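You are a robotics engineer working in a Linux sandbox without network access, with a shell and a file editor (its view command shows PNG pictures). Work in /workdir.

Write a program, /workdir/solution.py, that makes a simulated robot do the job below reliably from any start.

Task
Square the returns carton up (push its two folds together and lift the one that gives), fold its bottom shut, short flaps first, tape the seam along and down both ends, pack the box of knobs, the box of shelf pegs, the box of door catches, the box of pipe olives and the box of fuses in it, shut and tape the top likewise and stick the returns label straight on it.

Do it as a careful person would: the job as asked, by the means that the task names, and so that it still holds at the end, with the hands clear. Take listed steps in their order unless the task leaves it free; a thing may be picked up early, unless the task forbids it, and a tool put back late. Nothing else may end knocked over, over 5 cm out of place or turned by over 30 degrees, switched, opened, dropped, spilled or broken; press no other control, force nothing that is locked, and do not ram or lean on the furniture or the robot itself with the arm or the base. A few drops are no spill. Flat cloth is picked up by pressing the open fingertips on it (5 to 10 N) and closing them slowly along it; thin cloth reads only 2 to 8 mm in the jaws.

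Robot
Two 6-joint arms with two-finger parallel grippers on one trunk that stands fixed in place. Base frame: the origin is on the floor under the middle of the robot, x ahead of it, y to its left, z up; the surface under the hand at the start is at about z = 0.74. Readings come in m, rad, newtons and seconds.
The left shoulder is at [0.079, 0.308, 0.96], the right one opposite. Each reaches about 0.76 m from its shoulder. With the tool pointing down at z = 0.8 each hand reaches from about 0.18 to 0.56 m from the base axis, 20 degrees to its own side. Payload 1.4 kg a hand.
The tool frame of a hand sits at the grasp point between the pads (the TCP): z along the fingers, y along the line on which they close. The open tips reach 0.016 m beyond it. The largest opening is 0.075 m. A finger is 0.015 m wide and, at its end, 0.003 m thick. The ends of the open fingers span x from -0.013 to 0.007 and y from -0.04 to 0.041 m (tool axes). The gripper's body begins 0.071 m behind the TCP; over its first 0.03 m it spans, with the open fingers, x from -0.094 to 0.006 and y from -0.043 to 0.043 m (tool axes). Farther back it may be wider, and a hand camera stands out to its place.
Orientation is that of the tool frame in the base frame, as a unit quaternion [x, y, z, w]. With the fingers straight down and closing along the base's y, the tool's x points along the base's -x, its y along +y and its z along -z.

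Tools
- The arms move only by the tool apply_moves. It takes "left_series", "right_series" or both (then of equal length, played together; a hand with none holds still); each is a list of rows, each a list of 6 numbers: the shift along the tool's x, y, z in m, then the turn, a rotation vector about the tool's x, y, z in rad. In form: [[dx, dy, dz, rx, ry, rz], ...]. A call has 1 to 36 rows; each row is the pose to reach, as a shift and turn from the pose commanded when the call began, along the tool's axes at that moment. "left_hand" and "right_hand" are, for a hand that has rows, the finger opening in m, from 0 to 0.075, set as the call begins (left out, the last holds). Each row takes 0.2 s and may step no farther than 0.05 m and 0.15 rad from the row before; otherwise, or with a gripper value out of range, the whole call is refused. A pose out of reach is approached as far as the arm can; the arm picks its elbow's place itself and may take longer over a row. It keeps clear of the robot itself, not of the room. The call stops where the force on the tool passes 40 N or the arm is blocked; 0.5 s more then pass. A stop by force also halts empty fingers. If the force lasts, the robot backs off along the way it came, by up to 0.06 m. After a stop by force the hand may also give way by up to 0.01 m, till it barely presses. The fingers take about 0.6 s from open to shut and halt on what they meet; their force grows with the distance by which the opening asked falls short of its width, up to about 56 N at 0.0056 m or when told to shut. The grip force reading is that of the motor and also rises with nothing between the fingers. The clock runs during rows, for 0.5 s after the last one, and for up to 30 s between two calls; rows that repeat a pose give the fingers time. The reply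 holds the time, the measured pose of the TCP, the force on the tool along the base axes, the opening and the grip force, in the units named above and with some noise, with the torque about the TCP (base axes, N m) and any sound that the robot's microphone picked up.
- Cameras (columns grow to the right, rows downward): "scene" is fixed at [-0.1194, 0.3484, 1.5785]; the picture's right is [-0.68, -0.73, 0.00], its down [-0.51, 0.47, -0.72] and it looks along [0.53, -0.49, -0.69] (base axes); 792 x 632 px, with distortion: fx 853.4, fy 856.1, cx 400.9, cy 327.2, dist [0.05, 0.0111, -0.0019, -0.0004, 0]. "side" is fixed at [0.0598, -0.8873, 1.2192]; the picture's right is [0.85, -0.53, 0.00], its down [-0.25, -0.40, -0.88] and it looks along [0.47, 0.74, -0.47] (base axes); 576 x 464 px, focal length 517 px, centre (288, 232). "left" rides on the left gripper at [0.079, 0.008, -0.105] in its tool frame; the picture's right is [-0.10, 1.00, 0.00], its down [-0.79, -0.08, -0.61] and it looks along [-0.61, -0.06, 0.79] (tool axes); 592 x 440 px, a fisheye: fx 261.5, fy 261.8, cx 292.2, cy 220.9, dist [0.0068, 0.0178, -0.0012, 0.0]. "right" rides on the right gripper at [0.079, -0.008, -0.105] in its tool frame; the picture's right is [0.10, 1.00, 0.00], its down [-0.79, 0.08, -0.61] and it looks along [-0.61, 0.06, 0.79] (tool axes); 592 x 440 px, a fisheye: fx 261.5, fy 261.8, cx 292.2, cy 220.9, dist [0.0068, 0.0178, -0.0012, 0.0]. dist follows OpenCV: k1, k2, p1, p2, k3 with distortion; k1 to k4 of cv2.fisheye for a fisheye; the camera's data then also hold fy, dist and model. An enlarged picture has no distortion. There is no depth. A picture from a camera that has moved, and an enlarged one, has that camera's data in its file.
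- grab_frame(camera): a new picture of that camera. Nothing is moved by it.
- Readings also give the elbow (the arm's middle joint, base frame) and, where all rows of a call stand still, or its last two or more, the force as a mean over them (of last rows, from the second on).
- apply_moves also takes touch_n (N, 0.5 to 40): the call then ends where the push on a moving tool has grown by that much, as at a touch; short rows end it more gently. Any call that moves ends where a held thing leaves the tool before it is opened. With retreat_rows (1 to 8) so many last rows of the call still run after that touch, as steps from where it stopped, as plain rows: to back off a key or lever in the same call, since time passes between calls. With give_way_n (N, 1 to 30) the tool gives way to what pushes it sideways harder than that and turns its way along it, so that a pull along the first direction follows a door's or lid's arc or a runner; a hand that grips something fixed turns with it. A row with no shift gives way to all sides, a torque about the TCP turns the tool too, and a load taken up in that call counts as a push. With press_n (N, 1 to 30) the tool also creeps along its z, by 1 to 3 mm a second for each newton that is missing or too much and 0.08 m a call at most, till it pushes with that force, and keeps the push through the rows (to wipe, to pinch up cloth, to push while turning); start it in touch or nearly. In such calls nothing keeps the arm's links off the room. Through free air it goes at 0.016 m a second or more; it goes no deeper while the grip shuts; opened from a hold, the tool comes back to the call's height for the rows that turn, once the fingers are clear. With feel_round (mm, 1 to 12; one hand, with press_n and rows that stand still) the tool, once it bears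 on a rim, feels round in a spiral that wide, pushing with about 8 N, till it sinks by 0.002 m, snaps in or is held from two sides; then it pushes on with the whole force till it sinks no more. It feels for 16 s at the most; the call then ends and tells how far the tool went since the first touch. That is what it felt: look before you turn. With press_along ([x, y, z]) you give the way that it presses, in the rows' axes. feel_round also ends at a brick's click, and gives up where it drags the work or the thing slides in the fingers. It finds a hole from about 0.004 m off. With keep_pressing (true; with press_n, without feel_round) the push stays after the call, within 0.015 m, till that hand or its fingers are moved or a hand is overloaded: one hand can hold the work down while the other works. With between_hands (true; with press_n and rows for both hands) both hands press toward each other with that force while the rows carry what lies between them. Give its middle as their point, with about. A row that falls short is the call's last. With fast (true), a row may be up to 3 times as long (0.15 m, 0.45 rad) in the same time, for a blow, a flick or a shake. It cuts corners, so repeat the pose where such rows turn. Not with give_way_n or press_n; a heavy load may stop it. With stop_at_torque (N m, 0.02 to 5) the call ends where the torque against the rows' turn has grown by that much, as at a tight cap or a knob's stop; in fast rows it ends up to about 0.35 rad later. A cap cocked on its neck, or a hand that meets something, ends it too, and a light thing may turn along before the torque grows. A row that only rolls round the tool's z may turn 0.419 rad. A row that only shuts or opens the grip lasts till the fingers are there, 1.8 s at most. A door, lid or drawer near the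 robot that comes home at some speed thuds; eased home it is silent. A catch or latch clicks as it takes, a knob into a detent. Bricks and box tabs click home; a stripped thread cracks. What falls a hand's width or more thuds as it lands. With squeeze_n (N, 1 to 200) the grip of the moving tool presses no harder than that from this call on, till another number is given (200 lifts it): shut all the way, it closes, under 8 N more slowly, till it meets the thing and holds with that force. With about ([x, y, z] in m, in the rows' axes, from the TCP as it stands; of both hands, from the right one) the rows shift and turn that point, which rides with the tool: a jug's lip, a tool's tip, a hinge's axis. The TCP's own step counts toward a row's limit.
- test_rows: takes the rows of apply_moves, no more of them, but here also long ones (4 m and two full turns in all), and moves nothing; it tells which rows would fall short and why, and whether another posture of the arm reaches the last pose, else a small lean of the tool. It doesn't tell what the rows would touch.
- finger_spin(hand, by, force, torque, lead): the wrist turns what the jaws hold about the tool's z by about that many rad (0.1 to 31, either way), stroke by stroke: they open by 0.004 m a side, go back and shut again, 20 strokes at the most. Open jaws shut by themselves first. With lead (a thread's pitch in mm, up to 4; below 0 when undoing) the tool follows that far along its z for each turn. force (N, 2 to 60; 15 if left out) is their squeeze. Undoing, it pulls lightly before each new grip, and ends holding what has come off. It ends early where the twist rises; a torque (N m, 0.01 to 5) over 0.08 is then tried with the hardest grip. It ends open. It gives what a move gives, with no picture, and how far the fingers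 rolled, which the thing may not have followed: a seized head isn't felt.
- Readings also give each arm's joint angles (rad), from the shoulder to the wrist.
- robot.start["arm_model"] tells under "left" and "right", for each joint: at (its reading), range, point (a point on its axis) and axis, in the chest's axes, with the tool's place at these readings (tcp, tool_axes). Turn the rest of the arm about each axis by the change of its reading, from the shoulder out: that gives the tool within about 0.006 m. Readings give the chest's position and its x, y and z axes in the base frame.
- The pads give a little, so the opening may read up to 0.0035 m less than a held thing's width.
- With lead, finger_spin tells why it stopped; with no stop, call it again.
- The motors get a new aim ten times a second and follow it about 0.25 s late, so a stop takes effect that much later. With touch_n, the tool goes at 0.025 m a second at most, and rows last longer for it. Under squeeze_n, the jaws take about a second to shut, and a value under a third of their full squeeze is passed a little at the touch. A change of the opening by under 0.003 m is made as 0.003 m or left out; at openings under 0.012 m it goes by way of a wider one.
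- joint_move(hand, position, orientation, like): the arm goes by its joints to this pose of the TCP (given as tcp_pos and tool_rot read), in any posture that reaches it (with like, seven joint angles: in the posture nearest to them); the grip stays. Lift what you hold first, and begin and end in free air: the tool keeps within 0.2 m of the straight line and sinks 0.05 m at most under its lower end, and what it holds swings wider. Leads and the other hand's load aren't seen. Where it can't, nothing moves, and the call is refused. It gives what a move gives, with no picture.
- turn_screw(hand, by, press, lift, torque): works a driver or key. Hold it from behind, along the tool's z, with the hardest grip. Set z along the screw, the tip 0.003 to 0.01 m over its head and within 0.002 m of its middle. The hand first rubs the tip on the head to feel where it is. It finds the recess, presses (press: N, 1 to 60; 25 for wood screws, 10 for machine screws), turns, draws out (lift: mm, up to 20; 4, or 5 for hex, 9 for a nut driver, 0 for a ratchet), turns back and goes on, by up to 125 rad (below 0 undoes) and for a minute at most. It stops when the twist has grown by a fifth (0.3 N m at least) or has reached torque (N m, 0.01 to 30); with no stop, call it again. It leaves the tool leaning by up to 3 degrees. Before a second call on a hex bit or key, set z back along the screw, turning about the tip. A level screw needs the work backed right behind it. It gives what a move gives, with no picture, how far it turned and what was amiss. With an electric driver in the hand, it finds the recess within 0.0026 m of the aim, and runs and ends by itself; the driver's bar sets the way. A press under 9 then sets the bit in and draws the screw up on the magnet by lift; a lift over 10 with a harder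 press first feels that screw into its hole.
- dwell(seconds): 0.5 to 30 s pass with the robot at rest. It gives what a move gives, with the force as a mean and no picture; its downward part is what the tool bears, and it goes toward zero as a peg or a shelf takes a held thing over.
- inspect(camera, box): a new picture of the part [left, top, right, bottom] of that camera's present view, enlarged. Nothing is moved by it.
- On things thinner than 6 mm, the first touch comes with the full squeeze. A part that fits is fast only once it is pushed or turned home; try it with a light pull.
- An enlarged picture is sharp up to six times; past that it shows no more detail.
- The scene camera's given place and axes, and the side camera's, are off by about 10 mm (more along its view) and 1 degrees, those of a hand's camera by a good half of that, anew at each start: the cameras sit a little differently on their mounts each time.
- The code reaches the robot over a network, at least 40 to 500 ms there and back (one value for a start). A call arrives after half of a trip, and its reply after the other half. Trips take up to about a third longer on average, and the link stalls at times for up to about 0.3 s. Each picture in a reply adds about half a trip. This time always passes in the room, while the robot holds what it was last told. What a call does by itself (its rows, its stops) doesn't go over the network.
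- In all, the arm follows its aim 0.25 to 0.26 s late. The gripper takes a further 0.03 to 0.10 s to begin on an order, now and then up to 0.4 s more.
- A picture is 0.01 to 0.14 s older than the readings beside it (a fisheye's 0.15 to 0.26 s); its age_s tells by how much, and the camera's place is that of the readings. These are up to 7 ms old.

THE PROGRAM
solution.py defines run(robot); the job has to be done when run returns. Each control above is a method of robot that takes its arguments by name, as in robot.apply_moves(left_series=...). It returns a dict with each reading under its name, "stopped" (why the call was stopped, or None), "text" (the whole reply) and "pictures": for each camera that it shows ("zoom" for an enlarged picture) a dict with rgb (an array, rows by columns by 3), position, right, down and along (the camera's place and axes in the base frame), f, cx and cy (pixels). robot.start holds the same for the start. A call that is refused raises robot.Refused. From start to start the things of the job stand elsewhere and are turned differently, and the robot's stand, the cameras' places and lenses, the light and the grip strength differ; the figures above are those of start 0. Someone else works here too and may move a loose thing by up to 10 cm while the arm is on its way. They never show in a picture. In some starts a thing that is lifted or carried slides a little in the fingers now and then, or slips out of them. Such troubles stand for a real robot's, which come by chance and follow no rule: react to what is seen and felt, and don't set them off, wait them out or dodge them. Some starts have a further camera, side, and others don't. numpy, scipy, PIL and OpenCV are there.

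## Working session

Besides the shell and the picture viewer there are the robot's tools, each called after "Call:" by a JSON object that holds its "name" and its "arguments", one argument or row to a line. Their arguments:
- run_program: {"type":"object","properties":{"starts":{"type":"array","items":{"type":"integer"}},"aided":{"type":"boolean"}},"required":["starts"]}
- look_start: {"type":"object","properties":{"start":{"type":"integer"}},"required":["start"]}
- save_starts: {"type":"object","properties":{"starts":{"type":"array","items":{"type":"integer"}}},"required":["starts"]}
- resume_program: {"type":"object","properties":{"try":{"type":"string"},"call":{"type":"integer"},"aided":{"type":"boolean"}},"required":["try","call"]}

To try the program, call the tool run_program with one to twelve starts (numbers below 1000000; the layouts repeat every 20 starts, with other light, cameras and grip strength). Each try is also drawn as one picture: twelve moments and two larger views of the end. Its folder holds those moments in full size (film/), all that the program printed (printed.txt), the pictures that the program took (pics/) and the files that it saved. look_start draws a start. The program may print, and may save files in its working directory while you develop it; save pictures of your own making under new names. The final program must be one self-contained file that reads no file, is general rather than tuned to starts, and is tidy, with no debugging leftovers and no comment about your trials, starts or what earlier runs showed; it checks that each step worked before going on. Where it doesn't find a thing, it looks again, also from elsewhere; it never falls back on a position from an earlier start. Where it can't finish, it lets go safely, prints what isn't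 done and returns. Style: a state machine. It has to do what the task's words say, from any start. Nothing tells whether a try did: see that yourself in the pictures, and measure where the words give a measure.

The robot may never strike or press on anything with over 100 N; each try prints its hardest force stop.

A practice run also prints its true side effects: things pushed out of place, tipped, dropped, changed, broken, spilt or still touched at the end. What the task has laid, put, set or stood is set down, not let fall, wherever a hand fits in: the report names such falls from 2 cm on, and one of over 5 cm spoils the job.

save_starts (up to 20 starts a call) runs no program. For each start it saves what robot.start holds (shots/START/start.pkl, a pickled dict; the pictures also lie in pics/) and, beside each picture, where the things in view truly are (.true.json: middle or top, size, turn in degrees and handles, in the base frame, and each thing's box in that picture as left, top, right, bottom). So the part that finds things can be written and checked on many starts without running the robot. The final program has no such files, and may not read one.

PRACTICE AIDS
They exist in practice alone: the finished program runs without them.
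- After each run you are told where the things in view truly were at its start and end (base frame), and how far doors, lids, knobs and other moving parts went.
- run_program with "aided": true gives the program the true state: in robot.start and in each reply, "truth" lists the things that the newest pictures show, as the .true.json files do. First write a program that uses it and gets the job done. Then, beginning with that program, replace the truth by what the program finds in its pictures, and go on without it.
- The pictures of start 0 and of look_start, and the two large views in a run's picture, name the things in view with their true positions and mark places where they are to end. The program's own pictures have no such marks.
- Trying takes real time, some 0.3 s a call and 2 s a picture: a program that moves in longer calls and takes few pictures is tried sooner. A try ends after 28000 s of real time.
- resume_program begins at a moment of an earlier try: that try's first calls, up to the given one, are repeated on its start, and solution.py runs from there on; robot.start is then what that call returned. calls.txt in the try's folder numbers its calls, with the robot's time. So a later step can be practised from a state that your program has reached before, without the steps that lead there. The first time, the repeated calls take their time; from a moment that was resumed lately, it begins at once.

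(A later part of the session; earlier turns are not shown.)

```bash
cd /workdir; cat src/m_job.py; cat mock.py
```

```text
# ----------------------------------------------------------------------------
# The job.
# ----------------------------------------------------------------------------
class State(enum.IntEnum):
    (SURVEY, CLEAR, SQUARE, STAND, BOTTOM_SHORT, BOTTOM_LONG, BOTTOM_TAPE, TURN, PACK,
     TOP_SHORT, TOP_LONG, TOP_TAPE, STOW, PEEL, LAY, PRESS, DONE) = range(17)


AIMS = ("find the things", "make room for the carton", "square the carton up", "stand it on end",
        "fold the bottom's short flaps", "fold the bottom's long flaps", "tape the bottom", "turn the carton over",
        "pack the boxes", "fold the top's short flaps", "fold the top's long flaps", "tape the top",
        "put the tape gun back", "peel the label off", "lay it on the carton", "press it on")
TRIES = 8


class Job(Labelling):
    """Each state's step returns the state to go to, or None for the next one. A step that meets trouble is
    backed out of and tried again from what is seen then."""

    def __init__(self, robot):
        super().__init__(robot)
        self.mishaps = Trouble, robot.Refused, ValueError, LookupError
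        self.state = State.SURVEY
        self.tries = dict.fromkeys(State, 0)
        self.packed, self.taped = {}, None
        self.label_is, self.label_plan = "fed", None

    @property
    def site(self):
        return self.top_site if self.state >= State.TURN else self.bottom_site

    def steps(self):
        return {State.SURVEY: self.survey, State.CLEAR: self.clear, State.SQUARE: self.square, State.STAND: self.stand,
                State.BOTTOM_SHORT: self.fold_short, State.BOTTOM_LONG: self.fold_long, State.BOTTOM_TAPE: self.seal,
                State.TURN: self.turn, State.PACK: self.pack_next,
                State.TOP_SHORT: self.fold_short, State.TOP_LONG: self.fold_long, State.TOP_TAPE: self.seal,
                State.STOW: self.stow_gun, State.PEEL: self.peel_label, State.LAY: self.lay_label, State.PRESS: self.press_label}

    def run(self):
        troubled = False
        while self.state is not State.DONE:
            if self.checkpoint(): return  # DEV
            try:
                self.state = self.fall_back() if troubled else self.steps()[self.state]() or State(self.state + 1)
                troubled = False
            except self.mishaps as trouble:
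                print(f"While trying to {AIMS[self.state]}: {trouble}.")
                note("!!! TROUBLE", self.state.name, trouble, *([] if isinstance(trouble, Trouble) else [__import__("traceback").format_exc()]))  # DEV
                self.tries[self.state] += 1
                self.back_off()
                if self.tries[self.state] >= TRIES:
                    return self.give_up()
                troubled = True
        self.checkpoint()  # DEV
        print("The carton is packed, taped and labelled.")

    def fall_back(self):
        """Looks at the carton after some trouble, and gives the state that suits it."""
        self.set_down()
        if self.state is not State.SURVEY:
            self.eyes.loosen(carton_doubt(0.008, 0.06, 0.04, dict.fromkeys(range(4), 0.1)))
            self.stand_back()
            self.watch(sure=0.8)
        if self.state in (State.SQUARE, State.STAND) and not self.on_end() and self.carton.corner < rad(78):
            return State.CLEAR if self.carton.corner < rad(45) else State.SQUARE
        if self.state in (State.STAND, State.BOTTOM_SHORT, State.BOTTOM_LONG):
            return max(self.state, State.BOTTOM_SHORT) if self.on_end() else State.STAND
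        if self.state in (State.BOTTOM_TAPE, State.TOP_TAPE) and self.least(LONG) < 38:
            return State(self.state - 1)
        if self.state >= State.PEEL:
            return {"fed": State.PEEL, "held": State.LAY, "laid": State.PRESS}[self.label_is]
        return self.state

    def clear(self):
        self.bottom_site, self.top_site = self.choose_site(BOTTOM_SITES, 0.16), self.choose_site(TOP_SITES, 0.1)
        self.make_room(self.keep_out() + self.berth(), open_carton(self.top_site))

    def seal(self):
        if self.taped is not self.state:
            self.tape()
        if not self.check_tape():
            self.taped = None
            if self.tries[self.state] < 2:
                raise Trouble("the tape has gaps")
            print("The tape may still have gaps.")

    def turn(self):
        if self.least(LONG) > 70:
            self.eyes.expect(self.carton.folded(range(4), SHUT).upended(), carton_doubt(0.003, 0.015))
        if not self.on_end():
            self.turn_over()
        if not self.on_end():
            raise Trouble("the carton isn't upright")

    def pack_next(self):
        waiting = [name for name in BOXES if name not in self.packed]
        if waiting:
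            self.straighten()
            self.centre()
            if not self.over_carton(waiting[0]) and self.out_of_reach(waiting[0]):
                self.draw_off(waiting[0])
            self.pack(waiting[0])
            if waiting[0] not in self.packed:
                raise Trouble(f"the {waiting[0]} isn't in the carton")
            self.tries[self.state] = 0
            return State.PACK

    def back_off(self):
        """Takes the load off both hands and sets down what they hold."""
        for step in (self.ease_off, self.set_down):
            try:
                step()
            except self.mishaps as trouble:
                note("!!! in recovery", step.__name__, trouble)  # DEV
                print(f"While backing off: {trouble}.")

    def give_up(self):
        with contextlib.suppress(*self.mishaps):
            self.travel(PARKED)
        print("Not done:", "; ".join(AIMS[self.state:]) + ".")

    def ease_off(self):
        self.move({hand: arm.now for hand, arm in self.arms.items()})
        empty = [hand for hand in HANDS if hand not in self.holding and not (hand == "left" and self.label_is == "held")]
        self.grip({hand: max(self.arms[hand].width + 0.008, 0.03) for hand in empty if self.arms[hand].width > 0.0009} or {"left": self.arms["left"].width})
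        self.retreat([hand for hand, arm in self.arms.items() if gaps_of(arm.balls(), self.blocks()) < 0.02])

    def set_down(self):
        """Puts back what is still between the fingers, and looks for what isn't."""
        for hand, (name, grip, width) in list(self.holding.items()):
            arm = self.arms[hand]
            self.grip({hand: 0}, hold=5)
            if arm.width > 0.012:
                self.holding[hand] = name, grip, arm.width
                self.put(hand, self.things[name].T, min(OPEN, width + 0.028))
            else:
                del self.holding[hand]
                arm.let_go()
                self.things[name] = self.things[name].placed(level(arm.now @ inv(grip), origin(self.things[name].T)[2]))
                self.find(name)


def run(robot):
    Job(robot).run()
"""Planning dry run with fake vision: python3 mock.py START... (uses src/)"""
import sys,os,glob,time,traceback
sys.path.insert(0,'/workdir')
import devlib as D
exec(''.join(open(f).read() for f in sorted(glob.glob('/workdir/src/*.py'))))
LEFT=[.33,.23,.31,.33,.28,.32,.27,.39,.29,.37,.32,.42,.22,.37,.28,.32,.32,.40,.33,.32]
class Refused(Exception): pass
class Robot:
    Refused=Refused
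    def __init__(s,i): s.start=D.start(i);s._n=1;s.t=0;s.pics=0
    def test_rows(s,**k): return {}
    def dwell(s,seconds): s.t+=seconds
    def apply_moves(s,**k):
        n=max(len(k.get(h+'_series',[])) for h in HANDS);assert 0<n<=36;s._n+=1;s.t+=0.2*n+0.8
        for h in HANDS:
            if h+'_hand' in k:
                w=k[h+'_hand'];assert 0<=w<=0.075;s.job.arms[h].width=w if w>0 else s.job.between
        return {'stopped':None,'time_s':s.t}
class Mock(Job):
    between=0.0004
    def read(s,r):
        s.reply=r
        for a in s.arms.values():
            a.readings=(a.meant+a.linkage.give*a.sent)/(1+a.linkage.give)
            spare=np.minimum(a.meant-JOINT_LOW,JOINT_HIGH-a.meant).min()
            if spare<0.0: note('!!! limit',a.hand,a.meant.round(2))
        s.heard+=['snap','rip']
        return r
    def move(s,paths,*a,**k):
        for h,p in paths.items():
            P=p.poses if isinstance(p,Path) else np.reshape(p,(-1,4,4));m=s.arms[h].linkage.inverse(P)[1].min()
            if m<0.0: note('!!! REACH',h,round(m,2),traceback.extract_stack()[-2].name,traceback.extract_stack()[-2].lineno)
        return Job.move(s,paths,*a,**k)
    def trace(s,*a): pass
    def show(s,*a): pass
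    def checkpoint(s):
        note(f'=== {s.state.name} t={s.robot.t:.0f} calls {s.robot._n} pics {s.robot.pics} cpu {time.time()-s.t0:.0f}');return s.state.name in STOP
    def survey(s):
        T=D.truth(s.i);c=T['returns carton'];R=rot(Z,rad(c['yaw']))@rot(X,SHUT)
        s.eyes.expect(Carton(pose(vec(*c['centre'][:2],0.7436)+R@heading(FLAT)*0.085,R),FLAT),np.zeros(15))
        g=GUNS[s.i];front=g['table'][0][0];left=LEFT[s.i]
        s.table=(front,0.9),(left-1.18,left)
        s.room['card']=g['card'] or [block(lying(front+0.45,-0.38,TABLE,0)@pose(R=rot(Y,rad(12)))@pose((0.1,0,0.16)),0.2,0.46,0.36)]
        for n in BOXES:
            t=T['box of '+n];s.enter(n,Box(n).placed(lying(*t['centre'],rad(t['yaw']))))
        t=T['returns label'];s.enter(LABEL,Label().placed(lying(*t['centre'],rad(t['yaw']+90))))
        s.enter(GUN,Gun().placed(g['gun']));s.robot.t+=45;s.robot.pics+=18
        if s.mix>=6: s.shuffle2()
        elif s.mix: s.shuffle()
        rng=np.random.default_rng(s.i+int(os.environ.get('SEED',0))*100)
        for h in HANDS:
            C=arm_covariance(h)
            if 'SEED' in os.environ: E=pickle.load(open('/workdir/tmp/errors.pkl','rb'));s.eyes.errors[SPAN[h]]=rng.multivariate_normal(E.mean(0),1.7*np.cov(E.T));note('errors',h,(s.eyes.errors[SPAN[h]][[0,8,9,10]]*(1000,57,57,57)).round(1))
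            else: s.eyes.errors[SPAN[h]]+=C[0]/C[0,0]*float(os.environ.get('SHIFT',0))
        s.eyes.correct_arms()
    def shuffle(s):
        """another layout: things of other layouts, jittered"""
        rng=np.random.default_rng(s.mix*100+s.i);front=s.table[0][0];y0=D.truth(s.i)['returns carton']['centre'][1]
        for n in [*BOXES,LABEL]: del s.room[n]
        def jit(T,d,a): return shifted(T@pose(R=rot(Z,rad(a)*rng.uniform(-1,1))),vec(*rng.uniform(-d,d,2),0))
        def far(p): return min(norm((p-S)[:2]) for S in SHOULDER.values())
        T=s.carton.T;p=origin(T);R=rot(Z,rad(8)*rng.uniform(-1,1))
        s.eyes.expect(Carton(pose(p+vec(*rng.uniform(-.02,.02,2),0),R@T[:3,:3]),FLAT),np.zeros(15));s.room['carton']=s.carton.blocks()
        for _ in range(50):
            g=jit(GUNS[s.i]['gun'],0.03,10)
            if s.room_at(s.things[GUN],g[None],[GUN])[0]>0.015: s.enter(GUN,Gun().placed(g));break
        for n in [LABEL,*BOXES]:
            for k in range(2000):
                j=rng.integers(20);T=D.truth(j);t=T['returns label' if n==LABEL else 'box of '+n]
                p=np.array(t['centre'])+0.6*vec(front-GUNS[j]['table'][0][0],y0-T['returns carton']['centre'][1],0)
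                P=jit(lying(*p,rad(t['yaw']+90)),0.025,12 if n==LABEL else 180)
                if s.room_at(s.things[n],P[None],[n])[0]>0.022 and far(origin(P))<(0.67 if n==LABEL else 0.69): break
            else: print('no place',n)
            s.enter(n,s.things[n].placed(P))
        cv2.imwrite('start.png',plot(s))
    def shuffle2(s):
        """another layout: each thing lies on the table as in some other layout"""
        rng=np.random.default_rng(s.mix*100+s.i);O=vec(s.table[0][0],LEFT[s.i],0)+vec(*rng.uniform(-.015,.015,2),0)
        s.table=(O[0],0.9),(O[1]-1.18,O[1])
        for n in [*BOXES,LABEL,GUN,'card','carton']: s.room.pop(n,None)
        def other():
            j=rng.integers(20);return j,O-vec(GUNS[j]['table'][0][0],LEFT[j],0)
        def jit(T,d,a): return shifted(T@pose(R=rot(Z,rad(a)*rng.uniform(-1,1))),vec(*rng.uniform(-d,d,2),0))
        def far(p): return min(norm((p-S)[:2]) for S in SHOULDER.values())
        while 1:
            j,d=other();c=D.truth(j)['returns carton'];R=rot(Z,rad(c['yaw']+rng.uniform(-5,5)))@rot(X,SHUT);p=vec(*c['centre'][:2],0.7436)+d+vec(*rng.uniform(-.015,.015,2),0)
            if p[0]<0.54 and p[1]>-0.355: break
        s.eyes.expect(Carton(pose(p+R@heading(FLAT)*0.085,R),FLAT),np.zeros(15));s.room['carton']=s.carton.blocks()
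        for k in range(500):
            j,d=other()
            if GUNS[j]['card']:
                s.room['card']=[(shifted(T,d),h) for T,h in GUNS[j]['card']]
                if off_blocks(corners(s.room['carton']),s.room['card']).min()>0.0: break
        for k in range(2000):
            j,d=other();g=jit(shifted(GUNS[j]['gun'],d),0.015,6)
            if s.room_at(s.things[GUN],g[None],[GUN])[0]>0.01 and far(at(g,GUN_MIDDLE))<0.71: break
        else: print('no place gun')
        s.enter(GUN,Gun().placed(g))
        for n in [LABEL,*BOXES]:
            for k in range(3000):
                j,d=other();t=D.truth(j)['returns label' if n==LABEL else 'box of '+n]
                P=jit(lying(*(t['centre']+d),rad(t['yaw']+90)),0.012+k*1e-5,8 if n==LABEL else 180)
                if s.room_at(s.things[n],P[None],[n])[0]>0.022 and far(origin(P))<(0.67 if n==LABEL else 0.69): break
            else: print('no place',n)
            s.enter(n,s.things[n].placed(P))
        cv2.imwrite('start.png',plot(s))
    def find(s,n): s.enter(n,s.things[n])
    def set_down(s):
        for h,(n,g,w) in s.holding.items(): s.between=w
        Job.set_down(s);s.between=0.0004
    def watch(s,hands=HANDS,sure=None): s.robot.pics+=3
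    def confirm(s,n,h): s.robot.pics+=3;return True
    def grasp(s,hand,name,grip,*a,**k):
        s.between=np.abs(axis(grip,1))@(2*s.things[name].bounds()[0][1]);Job.grasp(s,hand,name,grip,*a,**k);s.between=0.0004
    def pinch(s,h): s.between=0.003;Job.pinch(s,h);s.between=0.0004
    def check_packed(s,n): s.look_inside.__func__ and s.face('right',corners(s.things[n].placed(s.carton.T@s.packed[n]).blocks())[1::2],Z,0.97);s.robot.pics+=1
    def hanging(s): pass
    def give_up(s): print("gave up")
    def gauge_gun(s): s.robot.pics+=3
    def check_tape(s):
        for h,p,n in(('right',vec(0,0,LID),Z),('right',vec(END,0,0.03),X),('left',vec(-END,0,0.03),-X)): s.face(h,at(s.carton.T,p)[None],along(s.carton.T,n),0.7)
        return True
    def check_label(s,side): pass
    def gauge_label(s):
        s.face("right", at(s.label_place(s.label_plan[1]), vec((-0.03, 0.01, 0.05), 0, 0.06)), Z, 0.92);s.arms['left'].let_go()
        e=origin(s.arms['right'].goal@HAND_CAMERA)-origin(s.label_place(s.label_plan[1]));note('  label eye',norm(e).round(2),unit(e)[2].round(2));return pose()
    def back_off(s):
        tb=traceback.extract_tb(sys.exc_info()[2]);print(' > '.join(f.name for f in tb[1:]));pickle.dump(plain(s),open('fail.pkl','wb'))
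        if not os.environ.get("RETRY"): s.tries[s.state]=99
        else: Job.back_off(s)
GUNS=pickle.load(open('/workdir/tmp/guns.pkl','rb'))
TRIES=4
def main():
    global STOP
    STOP=os.environ.get('STOP','').split()
    for i in map(int,sys.argv[1:]):
        os.makedirs(f'/workdir/tmp/mock/{i}',exist_ok=True);os.chdir(f'/workdir/tmp/mock/{i}');os.system('rm -f trace.txt fail.pkl')
        r=Robot(i%20);j=Mock(r);r.job=j;j.i=i%20;j.mix=i//20;j.t0=time.time();print(i,end=' ')
        try: j.run()
        except Exception: print(traceback.format_exc()[-600:])
        import resource;print('   mem',resource.getrusage(0).ru_maxrss//1000) if i%10==9 else 0;sys.stdout.flush()

def plot(j,extra=(),S=520):
    im=np.full((int(.75*S),int(1.0*S),3),255,np.uint8)
    def px(P): return np.stack([(0.45-P[...,1])*S,(0.85-P[...,0])*S],-1).round().astype(np.int32)
    def poly(b,c,fill=False):
        h=cv2.convexHull(px(corners([b])))
        cv2.fillConvexPoly(im,h,c) if fill else cv2.polylines(im,[h],True,c,1,cv2.LINE_AA)
    (f,_),(r,l)=j.table;poly(block(pose(((f+.9)/2,(r+l)/2,0)),.9-f,l-r,1),(225,240,250),True)
    for h in HANDS: cv2.circle(im,tuple(px(SHOULDER[h]).tolist()),int(.48*S),(170,170,170),1)
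    col={'knobs':(160,0,130),'shelf pegs':(0,150,0),'door catches':(0,120,255),'pipe olives':(220,80,0),'fuses':(0,200,220)}
    for n,B in j.room.items():
        if n in FIXTURES: continue
        for b in B: poly(b,col.get(n,(80,80,80)),n in col)
    for b,c in extra: poly(b,c)
    cv2.putText(im,str(j.i),(5,20),0,.7,(0,0,0),2);return im
if __name__=='__main__': main()
```

```bash
cd /workdir; export OMP_NUM_THREADS=1 OPENBLAS_NUM_THREADS=1; (SEED=1 RETRY=1 python3 mock.py 141 152 154 161 164 172 174 185 188 > tmp/m_a.txt 2>&1 & SEED=1 RETRY=1 python3 mock.py 192 201 202 205 211 214 234 250 104 > tmp/m_b.txt 2>&1; wait); cat tmp/m_a.txt tmp/m_b.txt | cut -c1-170 | grep -v '^Not done'
```

```text
141 While trying to make room for the carton: there is no way to move the fuses aside.
clear > make_room
While trying to make room for the carton: there is no way to move the fuses aside.
clear > make_room
While trying to make room for the carton: there is no way to move the fuses aside.
clear > make_room
While trying to make room for the carton: there is no way to move the fuses aside.
clear > make_room
gave up
152 The carton is packed, taped and labelled.
154 The carton is packed, taped and labelled.
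161 While trying to tape the bottom: the arms can't tape the carton where it stands.
seal > tape > best
While trying to tape the bottom: the arms can't tape the carton where it stands.
seal > tape > best
While trying to tape the bottom: the arms can't tape the carton where it stands.
seal > tape > best
While trying to tape the bottom: the arms can't tape the carton where it stands.
seal > tape > best
gave up
164 The carton is packed, taped and labelled.
172 While trying to peel the label off: the arms can't carry the label.
peel_label > plan_label > best
While trying to peel the label off: the arms can't carry the label.
peel_label > plan_label > best
While trying to peel the label off: the arms can't carry the label.
peel_label > plan_label > best
While trying to peel the label off: the arms can't carry the label.
peel_label > plan_label > best
gave up
174 The carton is packed, taped and labelled.
185 The carton is packed, taped and labelled.
188 The carton is packed, taped and labelled.
192 The carton is packed, taped and labelled.
201 While trying to tape the bottom: the arms can't tape the carton where it stands.
seal > tape > best
While trying to tape the bottom: the arms can't tape the carton where it stands.
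seal > tape > best
While trying to tape the bottom: the arms can't tape the carton where it stands.
seal > tape > best
While trying to tape the bottom: the arms can't tape the carton where it stands.
seal > tape > best
gave up
202 The carton is packed, taped and labelled.
205 The carton is packed, taped and labelled.
211 While trying to tape the top: the arms can't tape the carton where it stands.
seal > tape > best
While trying to tape the top: the arms can't tape the carton where it stands.
seal > tape > best
While trying to tape the top: the arms can't tape the carton where it stands.
seal > tape > best
While trying to tape the top: the arms can't tape the carton where it stands.
seal > tape > best
gave up
214 The carton is packed, taped and labelled.
234 The carton is packed, taped and labelled.
250 The carton is packed, taped and labelled.
104 While trying to stand it on end: an arm finds no free way.
stand > approach > travel
While trying to stand it on end: an arm finds no free way.
stand > approach > travel
While trying to stand it on end: an arm finds no free way.
stand > approach > travel
While trying to stand it on end: an arm finds no free way.
stand > approach > travel
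gave up
```

```bash
cd /workdir; cat src/l_label.py
```

```text
# ----------------------------------------------------------------------------
# The label. The left hand carries it by its free end, the right fingertip presses it on.
# ----------------------------------------------------------------------------
CARRIED, LAID = rad(-5), rad(15)


def label_grip(pitch, skew, face, droop=0.0):
    """The tool in the label's frame with the jaws above and below its free end, the whole tipped by droop."""
    R = rot(Y, droop) @ rot(Z, skew) @ axes(vec(np.cos(pitch), 0, -np.sin(pitch)), y=times(face, Z))
    return tip_at(LABEL_BITE, R)


class Labelling(Taping):
    def label_place(self, side):
        return self.carton.T @ pose(vec(0, 0.044 * side, LID + 0.001))

    def plan_label(self):
        """The left hand's grip on the label, the long flap that it goes on, and the right hand's tool axes."""
        pitch, skew, face, side = choices(rad([12, 16, 20, 25]), rad(np.arange(-50, 41, 10)), (1, -1), (1, -1))
        taking = self.things[LABEL].T @ label_grip(pitch, skew, face)
        laying = raised(self.label_place(side) @ label_grip(pitch, skew, face, vec(CARRIED, LAID)), vec(0.08, 0.006))
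        room = np.minimum(self.rate("left", chained(backed(taking, 0.045), taking, raised(taking, 0.1)), 0.03, [LABEL],
                                    touched=self.room[LABEL][1:]),
                          self.rate("left", chained(laying, backed(laying[:, 1:], 0.05)), 0.012, ["carton"], touched=self.carton.blocks()))
        cost = 0.01 * np.abs(pitch - rad(15)) + 0.012 * np.abs(skew) + 0.02 * np.maximum(np.abs(skew) - rad(30), 0)
        k = best(np.where(room > -0.002, np.minimum(room, 0.008) - cost[:, 0] + 0.1 + self.whim(len(cost)), -1), "carry the label")
        yaw, lean, roll = choices(rad(np.arange(-60, 140, 20)), rad(np.arange(10, 51, 10)), rad(np.arange(-180, 180, 30)))
        dabs = tip_at(at(self.label_place(side[k, 0]), vec((0.036, 0.036, -0.04), 0, (0, 0.04, 0))), aimed(yaw, lean, roll))
        room = np.minimum(*(self.rate("right", poses, 0, ["carton"], touched=self.carton.blocks(), other=other) for poses, other in (
            (dabs[:, :2], self.swept("left", laying[k, 1:], 0.012)), (dabs[:, 2:], None))))
        i = best(np.minimum(room, 0.012) - 0.006 * lean[:, 0] + 0.008, "press the label on")
        note("  label", deg(pitch[k]), deg(skew[k]), face[k], side[k], deg(yaw[i]), deg(lean[i]), deg(roll[i]))  # DEV
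        return (pitch[k, 0], skew[k, 0], face[k, 0]), side[k, 0], dabs[i, 0, :3, :3]

    def peel_label(self):
        def taking():
            return self.things[LABEL].T @ label_grip(*self.label_plan[0])

        self.enter(LABEL, self.things[LABEL])
        self.watch()
        self.label_plan = self.plan_label()
        self.approach("left", chained(backed(taking(), 0.05), taking()), 0.03, margin=0.015)
        if not self.confirm(LABEL, "left"):
            raise Moved("the label's feeder has moved")
        label, T = self.things[LABEL], taking()
        self.move({"left": shifted(T, -0.03 * axis(label.T, 0))})
        self.settle("left")
        self.move({"left": T}, speed=0.05)
        self.settle("left")
        self.grip({"left": 0}, squeeze_n=30)
        self.label_is = "held"
        self.room[LABEL] = self.room[LABEL][1:]
        self.move({"left": shifted(T, along(label.T, vec((-0.005, -0.015, -0.03, -0.04), 0, (0.02, 0.045, 0.08, 0.12))))}, speed=0.05)

    def gauge_label(self):
        """Looks at the label in the hand, over the carton. Gives the shift and turn that make up for how it lies there."""
        style, side, _ = self.label_plan
        self.face("right", at(self.label_place(side), vec((-0.03, 0.01, 0.05), 0, 0.06)), Z, 0.92)
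        self.arms["left"].let_go()
        self.confirm_carton()
        meant = self.arms["left"].now @ inv(label_grip(*style, CARRIED))
        label = HeldLabel(meant @ pose(LABEL_BITE, rot(Y, style[0] + CARRIED)) @ pose(-LABEL_BITE))
        sigma = np.append(doubt(0.005, 0.08, 0.003, 0.1), (0.15, 0.15))
        fit = self.eyes.refine(label, [view for view in self.views_seen if view.camera != "left"], sigma, self.screens(), starts=(60, 8, 1))
        self.show("gauge label", self.views_seen, fit)  # DEV
        if fit.share > 0.5:
            slip = level(inv(fit.thing.flattened()) @ level(meant, 0), 0)
            note("  label in hand", origin(slip).round(4), deg(yaw_of(axis(slip, 0))).round(1), deg(fit.thing.bends).round())  # DEV
            return slip
        feeder = self.things[LABEL]
        if self.eyes.refine(feeder, self.views(corners(feeder.blocks()), ()), doubt(0.004, 0.06)).share > 0.6:
            self.label_is = "fed"
            raise Trouble("the label has stayed on its feeder")
        return pose()

    def lay_label(self):
        """Lowers the label till its far end sticks, holds that down and lets the near end go."""
        def laying(height, droop):
            return raised(self.label_place(side) @ slip @ label_grip(*style, droop), height)

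        (style, side, R), slip = self.label_plan, pose()
        self.arms["left"].take(0.0, NOWHERE, np.array([(*at(inv(label_grip(*style)), (x, 0, -0.015)), 0.04) for x in (-0.01, 0.03)]))
        self.approach("left", chained(laying(0.08, CARRIED), laying(0.006, LAID)), margin=0.015)
        slip = self.gauge_label()
        place = self.label_place(side)
        self.move({"left": laying(0.06, CARRIED)})
        self.settle("left", within=0.001)
        self.move({"left": laying(vec(0.04, 0.022, 0.006), vec(CARRIED, rad(3), LAID))}, speed=0.04)
        far = tip_at(at(place, (0.036, 0, 0)), R)
        self.travel({"right": raised(far, 0.04)}, {"right": 0}, margin=0.012)
        self.move({"right": Path(chained(far, far), times(vec(0, 6), -Z))}, speed=0.06)
        self.label_is = "laid"
        self.grip({"left": 0.012})
        away = -axis(place, 0)
        self.move({"left": shifted(laying(0.012, rad(10)), 0.045 * away)}, speed=0.03)
        self.move({"left": shifted(laying(0.08, rad(5)), 0.08 * away), "right": chained(far, raised(far, 0.015))})

    def press_label(self):
        """Presses the right fingertip on the rest of the label, without wiping."""
        _, side, R = self.label_plan
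        dabs = tip_at(at(self.label_place(side), vec((0, -0.04), 0, 0)), R)
        self.approach("right", raised(dabs, 0.015), 0, margin=0.01)
        for T in dabs:
            self.move({"right": Path(chained(raised(T, 0.015), T, T, T, raised(T, 0.015)), times(vec(0, 0, 6, 0, 0), -Z))}, speed=0.07)
        self.move({"right": raised(dabs[-1], 0.06)})
        self.stand_back()
        self.check_label(side)

    def check_label(self, side):
        self.eyes.loosen(carton_doubt(0.004, 0.03))
        self.watch()
        fit = self.eyes.refine(Label().placed(self.label_place(side)), self.views_seen, doubt(0.01, 0.15), starts=(40, 4, 1))
        self.show("label", self.views_seen, fit)  # DEV
        off = inv(self.label_place(side)) @ fit.thing.T
        note("  label off", origin(off).round(3), deg(yaw_of(axis(off, 0))).round(1))  # DEV
        if fit.share < 0.4:
            raise Trouble("the label isn't seen on the carton")
        if abs(yaw_of(axis(off, 0))) > rad(10):
            print("The label lies askew.")
```

```bash
cd /workdir; sed -n 1,175p src/i_boxes.py
```

```text
# ----------------------------------------------------------------------------
# The small boxes: out of the way first, into the carton later.
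# ----------------------------------------------------------------------------
ANY_LEAN, UPRIGHT = rad([0, 15, 28, 37, 44, 50, 55]), rad([0, 6, 12])
BITE = 0.018

# Three boxes go side by side and two on top of them, all in the middle of the carton, where the short
# flaps don't reach. For each: its place across the carton, the box under it, and the hand's lean off the wall.
STOWAGE = {"knobs": (0.052, None, rad(17)), "shelf pegs": (0.0, None, rad(4)), "door catches": (-0.054, None, rad(-15)),
           "pipe olives": (0.044, "knobs", rad(7)), "fuses": (-0.046, "door catches", rad(-8))}


def box_grips(box, leans, lengthwise=False, skews=(0,), stretch=(0,)):
    """Tool poses in a box's frame, the skews that they are taken with, how unsure they are, and the opening for them.
    A stretched grip takes the box nearer to its top and to the end that faces the hand."""
    yaw, lean, roll, skew, stretch = choices(vec(0, math.pi) + lengthwise * SHUT, leans, (0, math.pi), skews, stretch)
    keep = (((lean > 0) | (roll == 0)) & ((lean > 0.7) | (stretch == 0)))[:, 0]
    corner = (box.size[int(lengthwise)] * np.cos(skew) - box.size[1 - lengthwise] * np.abs(np.sin(skew))) / 2
    back = np.minimum(stretch, 1) * (corner - 0.011) + 0.015 * np.maximum(stretch - 1, 0)
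    p = times(box.size[2] / 2 - BITE + 0.006 * np.minimum(stretch, 1) + TIP[2] * np.cos(lean), Z) - times(back, heading(yaw))
    unsure = lean + 3 * np.abs(skew) + 3 * lengthwise + 60 * back + 4 * np.maximum(stretch - 1, 0)
    return pose(p, aimed(yaw, lean, roll))[keep], skew[keep], unsure[keep, 0], min(OPEN, box.size[1 - lengthwise] + 0.026)


def lean_of(T):  # DEV
    return np.arccos(np.clip(-T[..., 2, 2], -1, 1))  # DEV


class Boxing(Surveying):
    def rate_grips(self, hand, name, poses, opening, but=(), solid=()):
        """How well a hand can come down on a box in each of some poses."""
        return self.rate(hand, chained(hovering(poses, 0.06), poses), opening, ("table", name, *but),
                         [*solid, *self.load()], touched=self.room["table"])

    def ways_to_pick(self, hand, name, leans, plain=False):
        """The best few ways for a hand to take a box, as (score, grip, opening, skew)."""
        box, ways = self.things[name], []
        for lengthwise in (False, True)[:1 if plain or box.size[0] > 0.066 else 2]:
            grips, skews, unsure, opening = box_grips(box, leans, lengthwise, rad([0, -12, 12] + [-24, 24] * (not lengthwise)),
                                                      np.linspace(0, 2, 5))
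            room = self.rate_grips(hand, name, box.T @ pose(R=rot(Z, skews)) @ grips, opening)
            score = np.minimum(room, 0.012) - 0.003 * unsure - 0.008 * self.misses(name, grips[:, 0]) + self.whim(len(room))
            ways += [(score[k], grips[k, 0], opening, skews[k, 0]) for k in np.flatnonzero(room > 0.001)]
        return sorted(ways, key=lambda way: -way[0])

    def out_of_reach(self, name):
        return not any(self.ways_to_pick(hand, name, ANY_LEAN) for hand in HANDS)

    def reach_of(self, hand, name, places, leans, **room):
        """How well a hand could take a box from each of some places."""
        grips, *_, opening = box_grips(self.things[name], leans)
        poses = (places[:, None, None] @ grips).reshape(-1, 1, 4, 4)
        return self.rate_grips(hand, name, poses, opening, **room).reshape(len(places), len(grips)).max(1)

    def spots(self, name, margin, but, also=()):
        """Free places on the table for a box."""
        box, ((front, _), (right, left)) = self.things[name], self.table
        x, y, yaw = choices(np.arange(front + 0.03, 0.7, 0.02), np.arange(max(right + 0.06, -0.86), left, 0.02), rad(np.arange(0, 180, 30)))
        places = lying(x, y, origin(box.T)[2], yaw)[:, 0]
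        gun = [(T, half + 0.04) for T, half in self.room[GUN]]
        places = places[self.room_at(box, places, but, [*also, *gun]) > margin]
        return np.random.default_rng(0).permutation(places)[:900]

    def ranks(self, name, places, **room):
        """For a box at each of some places: 3 if the right hand can take it upright, 2 if it can by leaning,
        1 if only the left hand can, else 0."""
        ranks = np.zeros(len(places))
        for rank, hand, leans in ((3, "right", UPRIGHT[:2]), (2, "right", ANY_LEAN[1:]), (1, "left", ANY_LEAN)):
            left = np.flatnonzero(ranks == 0)
            ranks[left[self.reach_of(hand, name, places[left], leans, **room) > 0.006]] = rank
        return ranks

    def plan_shuttle(self, name, places, worth):
        """The best way to take a box to one of some places with one hand, as (score, hand, way, place)."""
        places, worth = places[worth > 0], worth[worth > 0] - 0.01 * gap(places[worth > 0], self.things[name].T)[0]
        places, worth = np.concatenate([places, places @ pose(R=rot(Z, math.pi))]), np.tile(worth, 2)
        plans = [(-1, None, None, None)]
        for hand in HANDS * bool(len(places)):
            for way in self.ways_to_pick(hand, name, ANY_LEAN)[:8]:
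                room = self.rate_grips(hand, name, (places @ way[1])[:, None], way[2])
                score = np.where(room > 0.003, 3 * way[0] + np.minimum(room, 0.015) + worth + 0.2, -1)
                plans.append((score.max(), hand, way, places[np.argmax(score)]))
        return max(plans, key=lambda plan: plan[0])

    def shuttle(self, name, plan):
        _, hand, (_, grip, opening, skew), place = plan
        note(f"  shuttle {name} by {hand} lean {deg(lean_of(grip)):.0f} skew {deg(skew):.0f} to", origin(place).round(3), deg(yaw_of(axis(place, 0))).round())  # DEV
        self.pick(hand, name, grip, opening, skew)
        self.put(hand, place, opening)

    def plan_towing(self, name):
        """The best way to draw a box nearer to a shoulder, as a hand, its poses and the box's new place.
        The box may nudge the carton on its way."""
        box, plans = self.things[name], [(-1, None, None, None)]
        way, far = (v[:, 0] for v in choices(rad(np.arange(0, 360, 15)), (0.025, 0.04, 0.06, 0.085)))
        pulls = times(far, heading(way))
        places = shifted(box.T, pulls)
        nudged = [(T, half - 0.014 * (half > 0.02)) for T, half in self.room["carton"]]
        now, midway, there = (self.room_at(box, T, [name, "carton"], nudged) for T in (box.T[None], between(box.T, places, 0.5), places))
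        free = np.minimum(midway, there) > min(now[0] - 0.002, 0.008)
        pulls, places = pulls[free], places[free]
        worth = (np.minimum(there, 0.035) - 0.4 * far)[free] + 0.03 * (self.ranks(name, places) > 0)
        turn, lean, roll = (v[:, 0] for v in choices(rad(np.arange(-30, 31, 10)), rad(np.arange(30, 76, 5)), rad([0, 90, -90])))
        for hand in HANDS * bool(len(places)):
            gain = norm(origin(box.T) - SHOULDER[hand]) - norm(origin(places) - SHOULDER[hand])
            yaw = yaw_of(origin(box.T) - SHOULDER[hand]) + turn
            starts = tip_at(origin(box.T) + box.size[2] / 2 * Z + 0.009 * heading(yaw), aimed(yaw, lean, roll))
            ease = np.minimum(self.rate(hand, starts[:, None], but=[name]), 0.025) - 0.003 * np.abs(turn) + self.whim(len(turn))
            for start in starts[np.argsort(-ease)[:12]]:
                ends = shifted(start, pulls)
                poses = np.stack(np.broadcast_arrays(raised(start, 0.035), start, ends, raised(ends, 0.05)), 1)
                room = self.rate(hand, poses, but=[name])
                score = np.where((room > 0.002) & (gain > 0.003), 1 + worth + gain + 2 * np.minimum(room, 0.025) + 3 * self.whim(len(room)), -1)
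                plans.append((score.max(), hand, poses[np.argmax(score)], places[np.argmax(score)]))
        return plans[best(np.array([plan[0] for plan in plans]), f"reach the {name}")][1:]

    def tow(self, name):
        """Draws a box that neither hand can take along the table, by a fingertip pressed on its top."""
        box, (hand, poses, place) = self.things[name], self.plan_towing(name)
        note("  tow", name, hand, origin(box.T).round(3), origin(place).round(3), axis(poses[0], 2).round(2), axis(poses[0], 0).round(2))  # DEV
        self.approach(hand, poses, 0)
        if not self.confirm(name, hand):
            raise Moved(f"the {name} isn't where it was thought to be")
        _, start, end, _ = shifted(poses, origin(self.things[name].T) - origin(box.T))
        self.move({hand: raised(start, 0.012)})
        self.settle(hand)
        self.move({hand: raised(start, -0.006)}, speed=0.04)
        self.move({hand: Path(start, -3 * Z)}, speed=0.04, hold=1)
        self.move({hand: Path(end, 1.5 * unit(origin(end) - origin(start)) - 3 * Z)}, speed=0.05, hold=1)
        self.move({hand: raised(self.arms[hand].now, vec(0, 0.05))})
        self.enter(name, box.placed(place))
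        self.confirm(name, hand)

    def loose_boxes(self):
        return [name for name in BOXES if name in self.room]

    def make_room(self, zone, opened, but=()):
        """Moves the boxes out of some blocks, to where they can be taken while the open carton stands as given."""
        def in_the_way(name):
            later = self.ranks(name, self.things[name].T[None], but=["carton", *BOXES], solid=solid)
            return off_blocks(spread(self.room[name]), zone).min() < 0.004 or not later[0]

        solid, stuck = [block(opened.T, LENGTH + 0.04, WIDTH + 0.04, 2 * (HINGE[1] + FLAP))], []
        for _ in range(3 * len(BOXES)):
            waiting = [name for name in self.loose_boxes() if name not in but and in_the_way(name)]
            if not waiting:
                return
            for margin, name in [(margin, name) for margin in (0.028, 0.016, 0.009) for name in waiting]:
                places = self.spots(name, margin, [name], zone)
                ranks = self.ranks(name, places, but=["carton"], solid=solid)
                plan = self.plan_shuttle(name, places, 0.01 * ranks)
                if plan[0] > 0:
                    self.shuttle(name, plan)
                    break
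            else:
                far = [name for name in stuck if name in waiting and self.out_of_reach(name)]
                if far:
                    self.tow(far[0])
                stuck, zone = waiting, zone + [block(self.things[name].T, 0.28, 0.28, 0.2) for name in waiting]
        raise Trouble(f"there is no way to move the {waiting[0]} aside")

    def slot(self, name):
        """Where a box is to lie, in the carton's frame, with room for a finger between it and its neighbour."""
        (across, under, _), size = STOWAGE[name], self.things[name].size
        beside = [origin(T)[1] - (self.things[other].size[1] + size[1]) / 2 - 0.009
                  for other, T in self.packed.items() if not under and STOWAGE[other][0] > across]
        floor = BOARD / 2 - HINGE[0] + (self.things[under].size[2] if under else 0)
        return pose((0, max(min([across, *beside]), across - 0.005), floor + size[2] / 2))

    def load(self):
        """The blocks of the boxes that are in the carton."""
        return [block(self.carton.T @ T, *self.things[name].size) for name, T in self.packed.items()]
```

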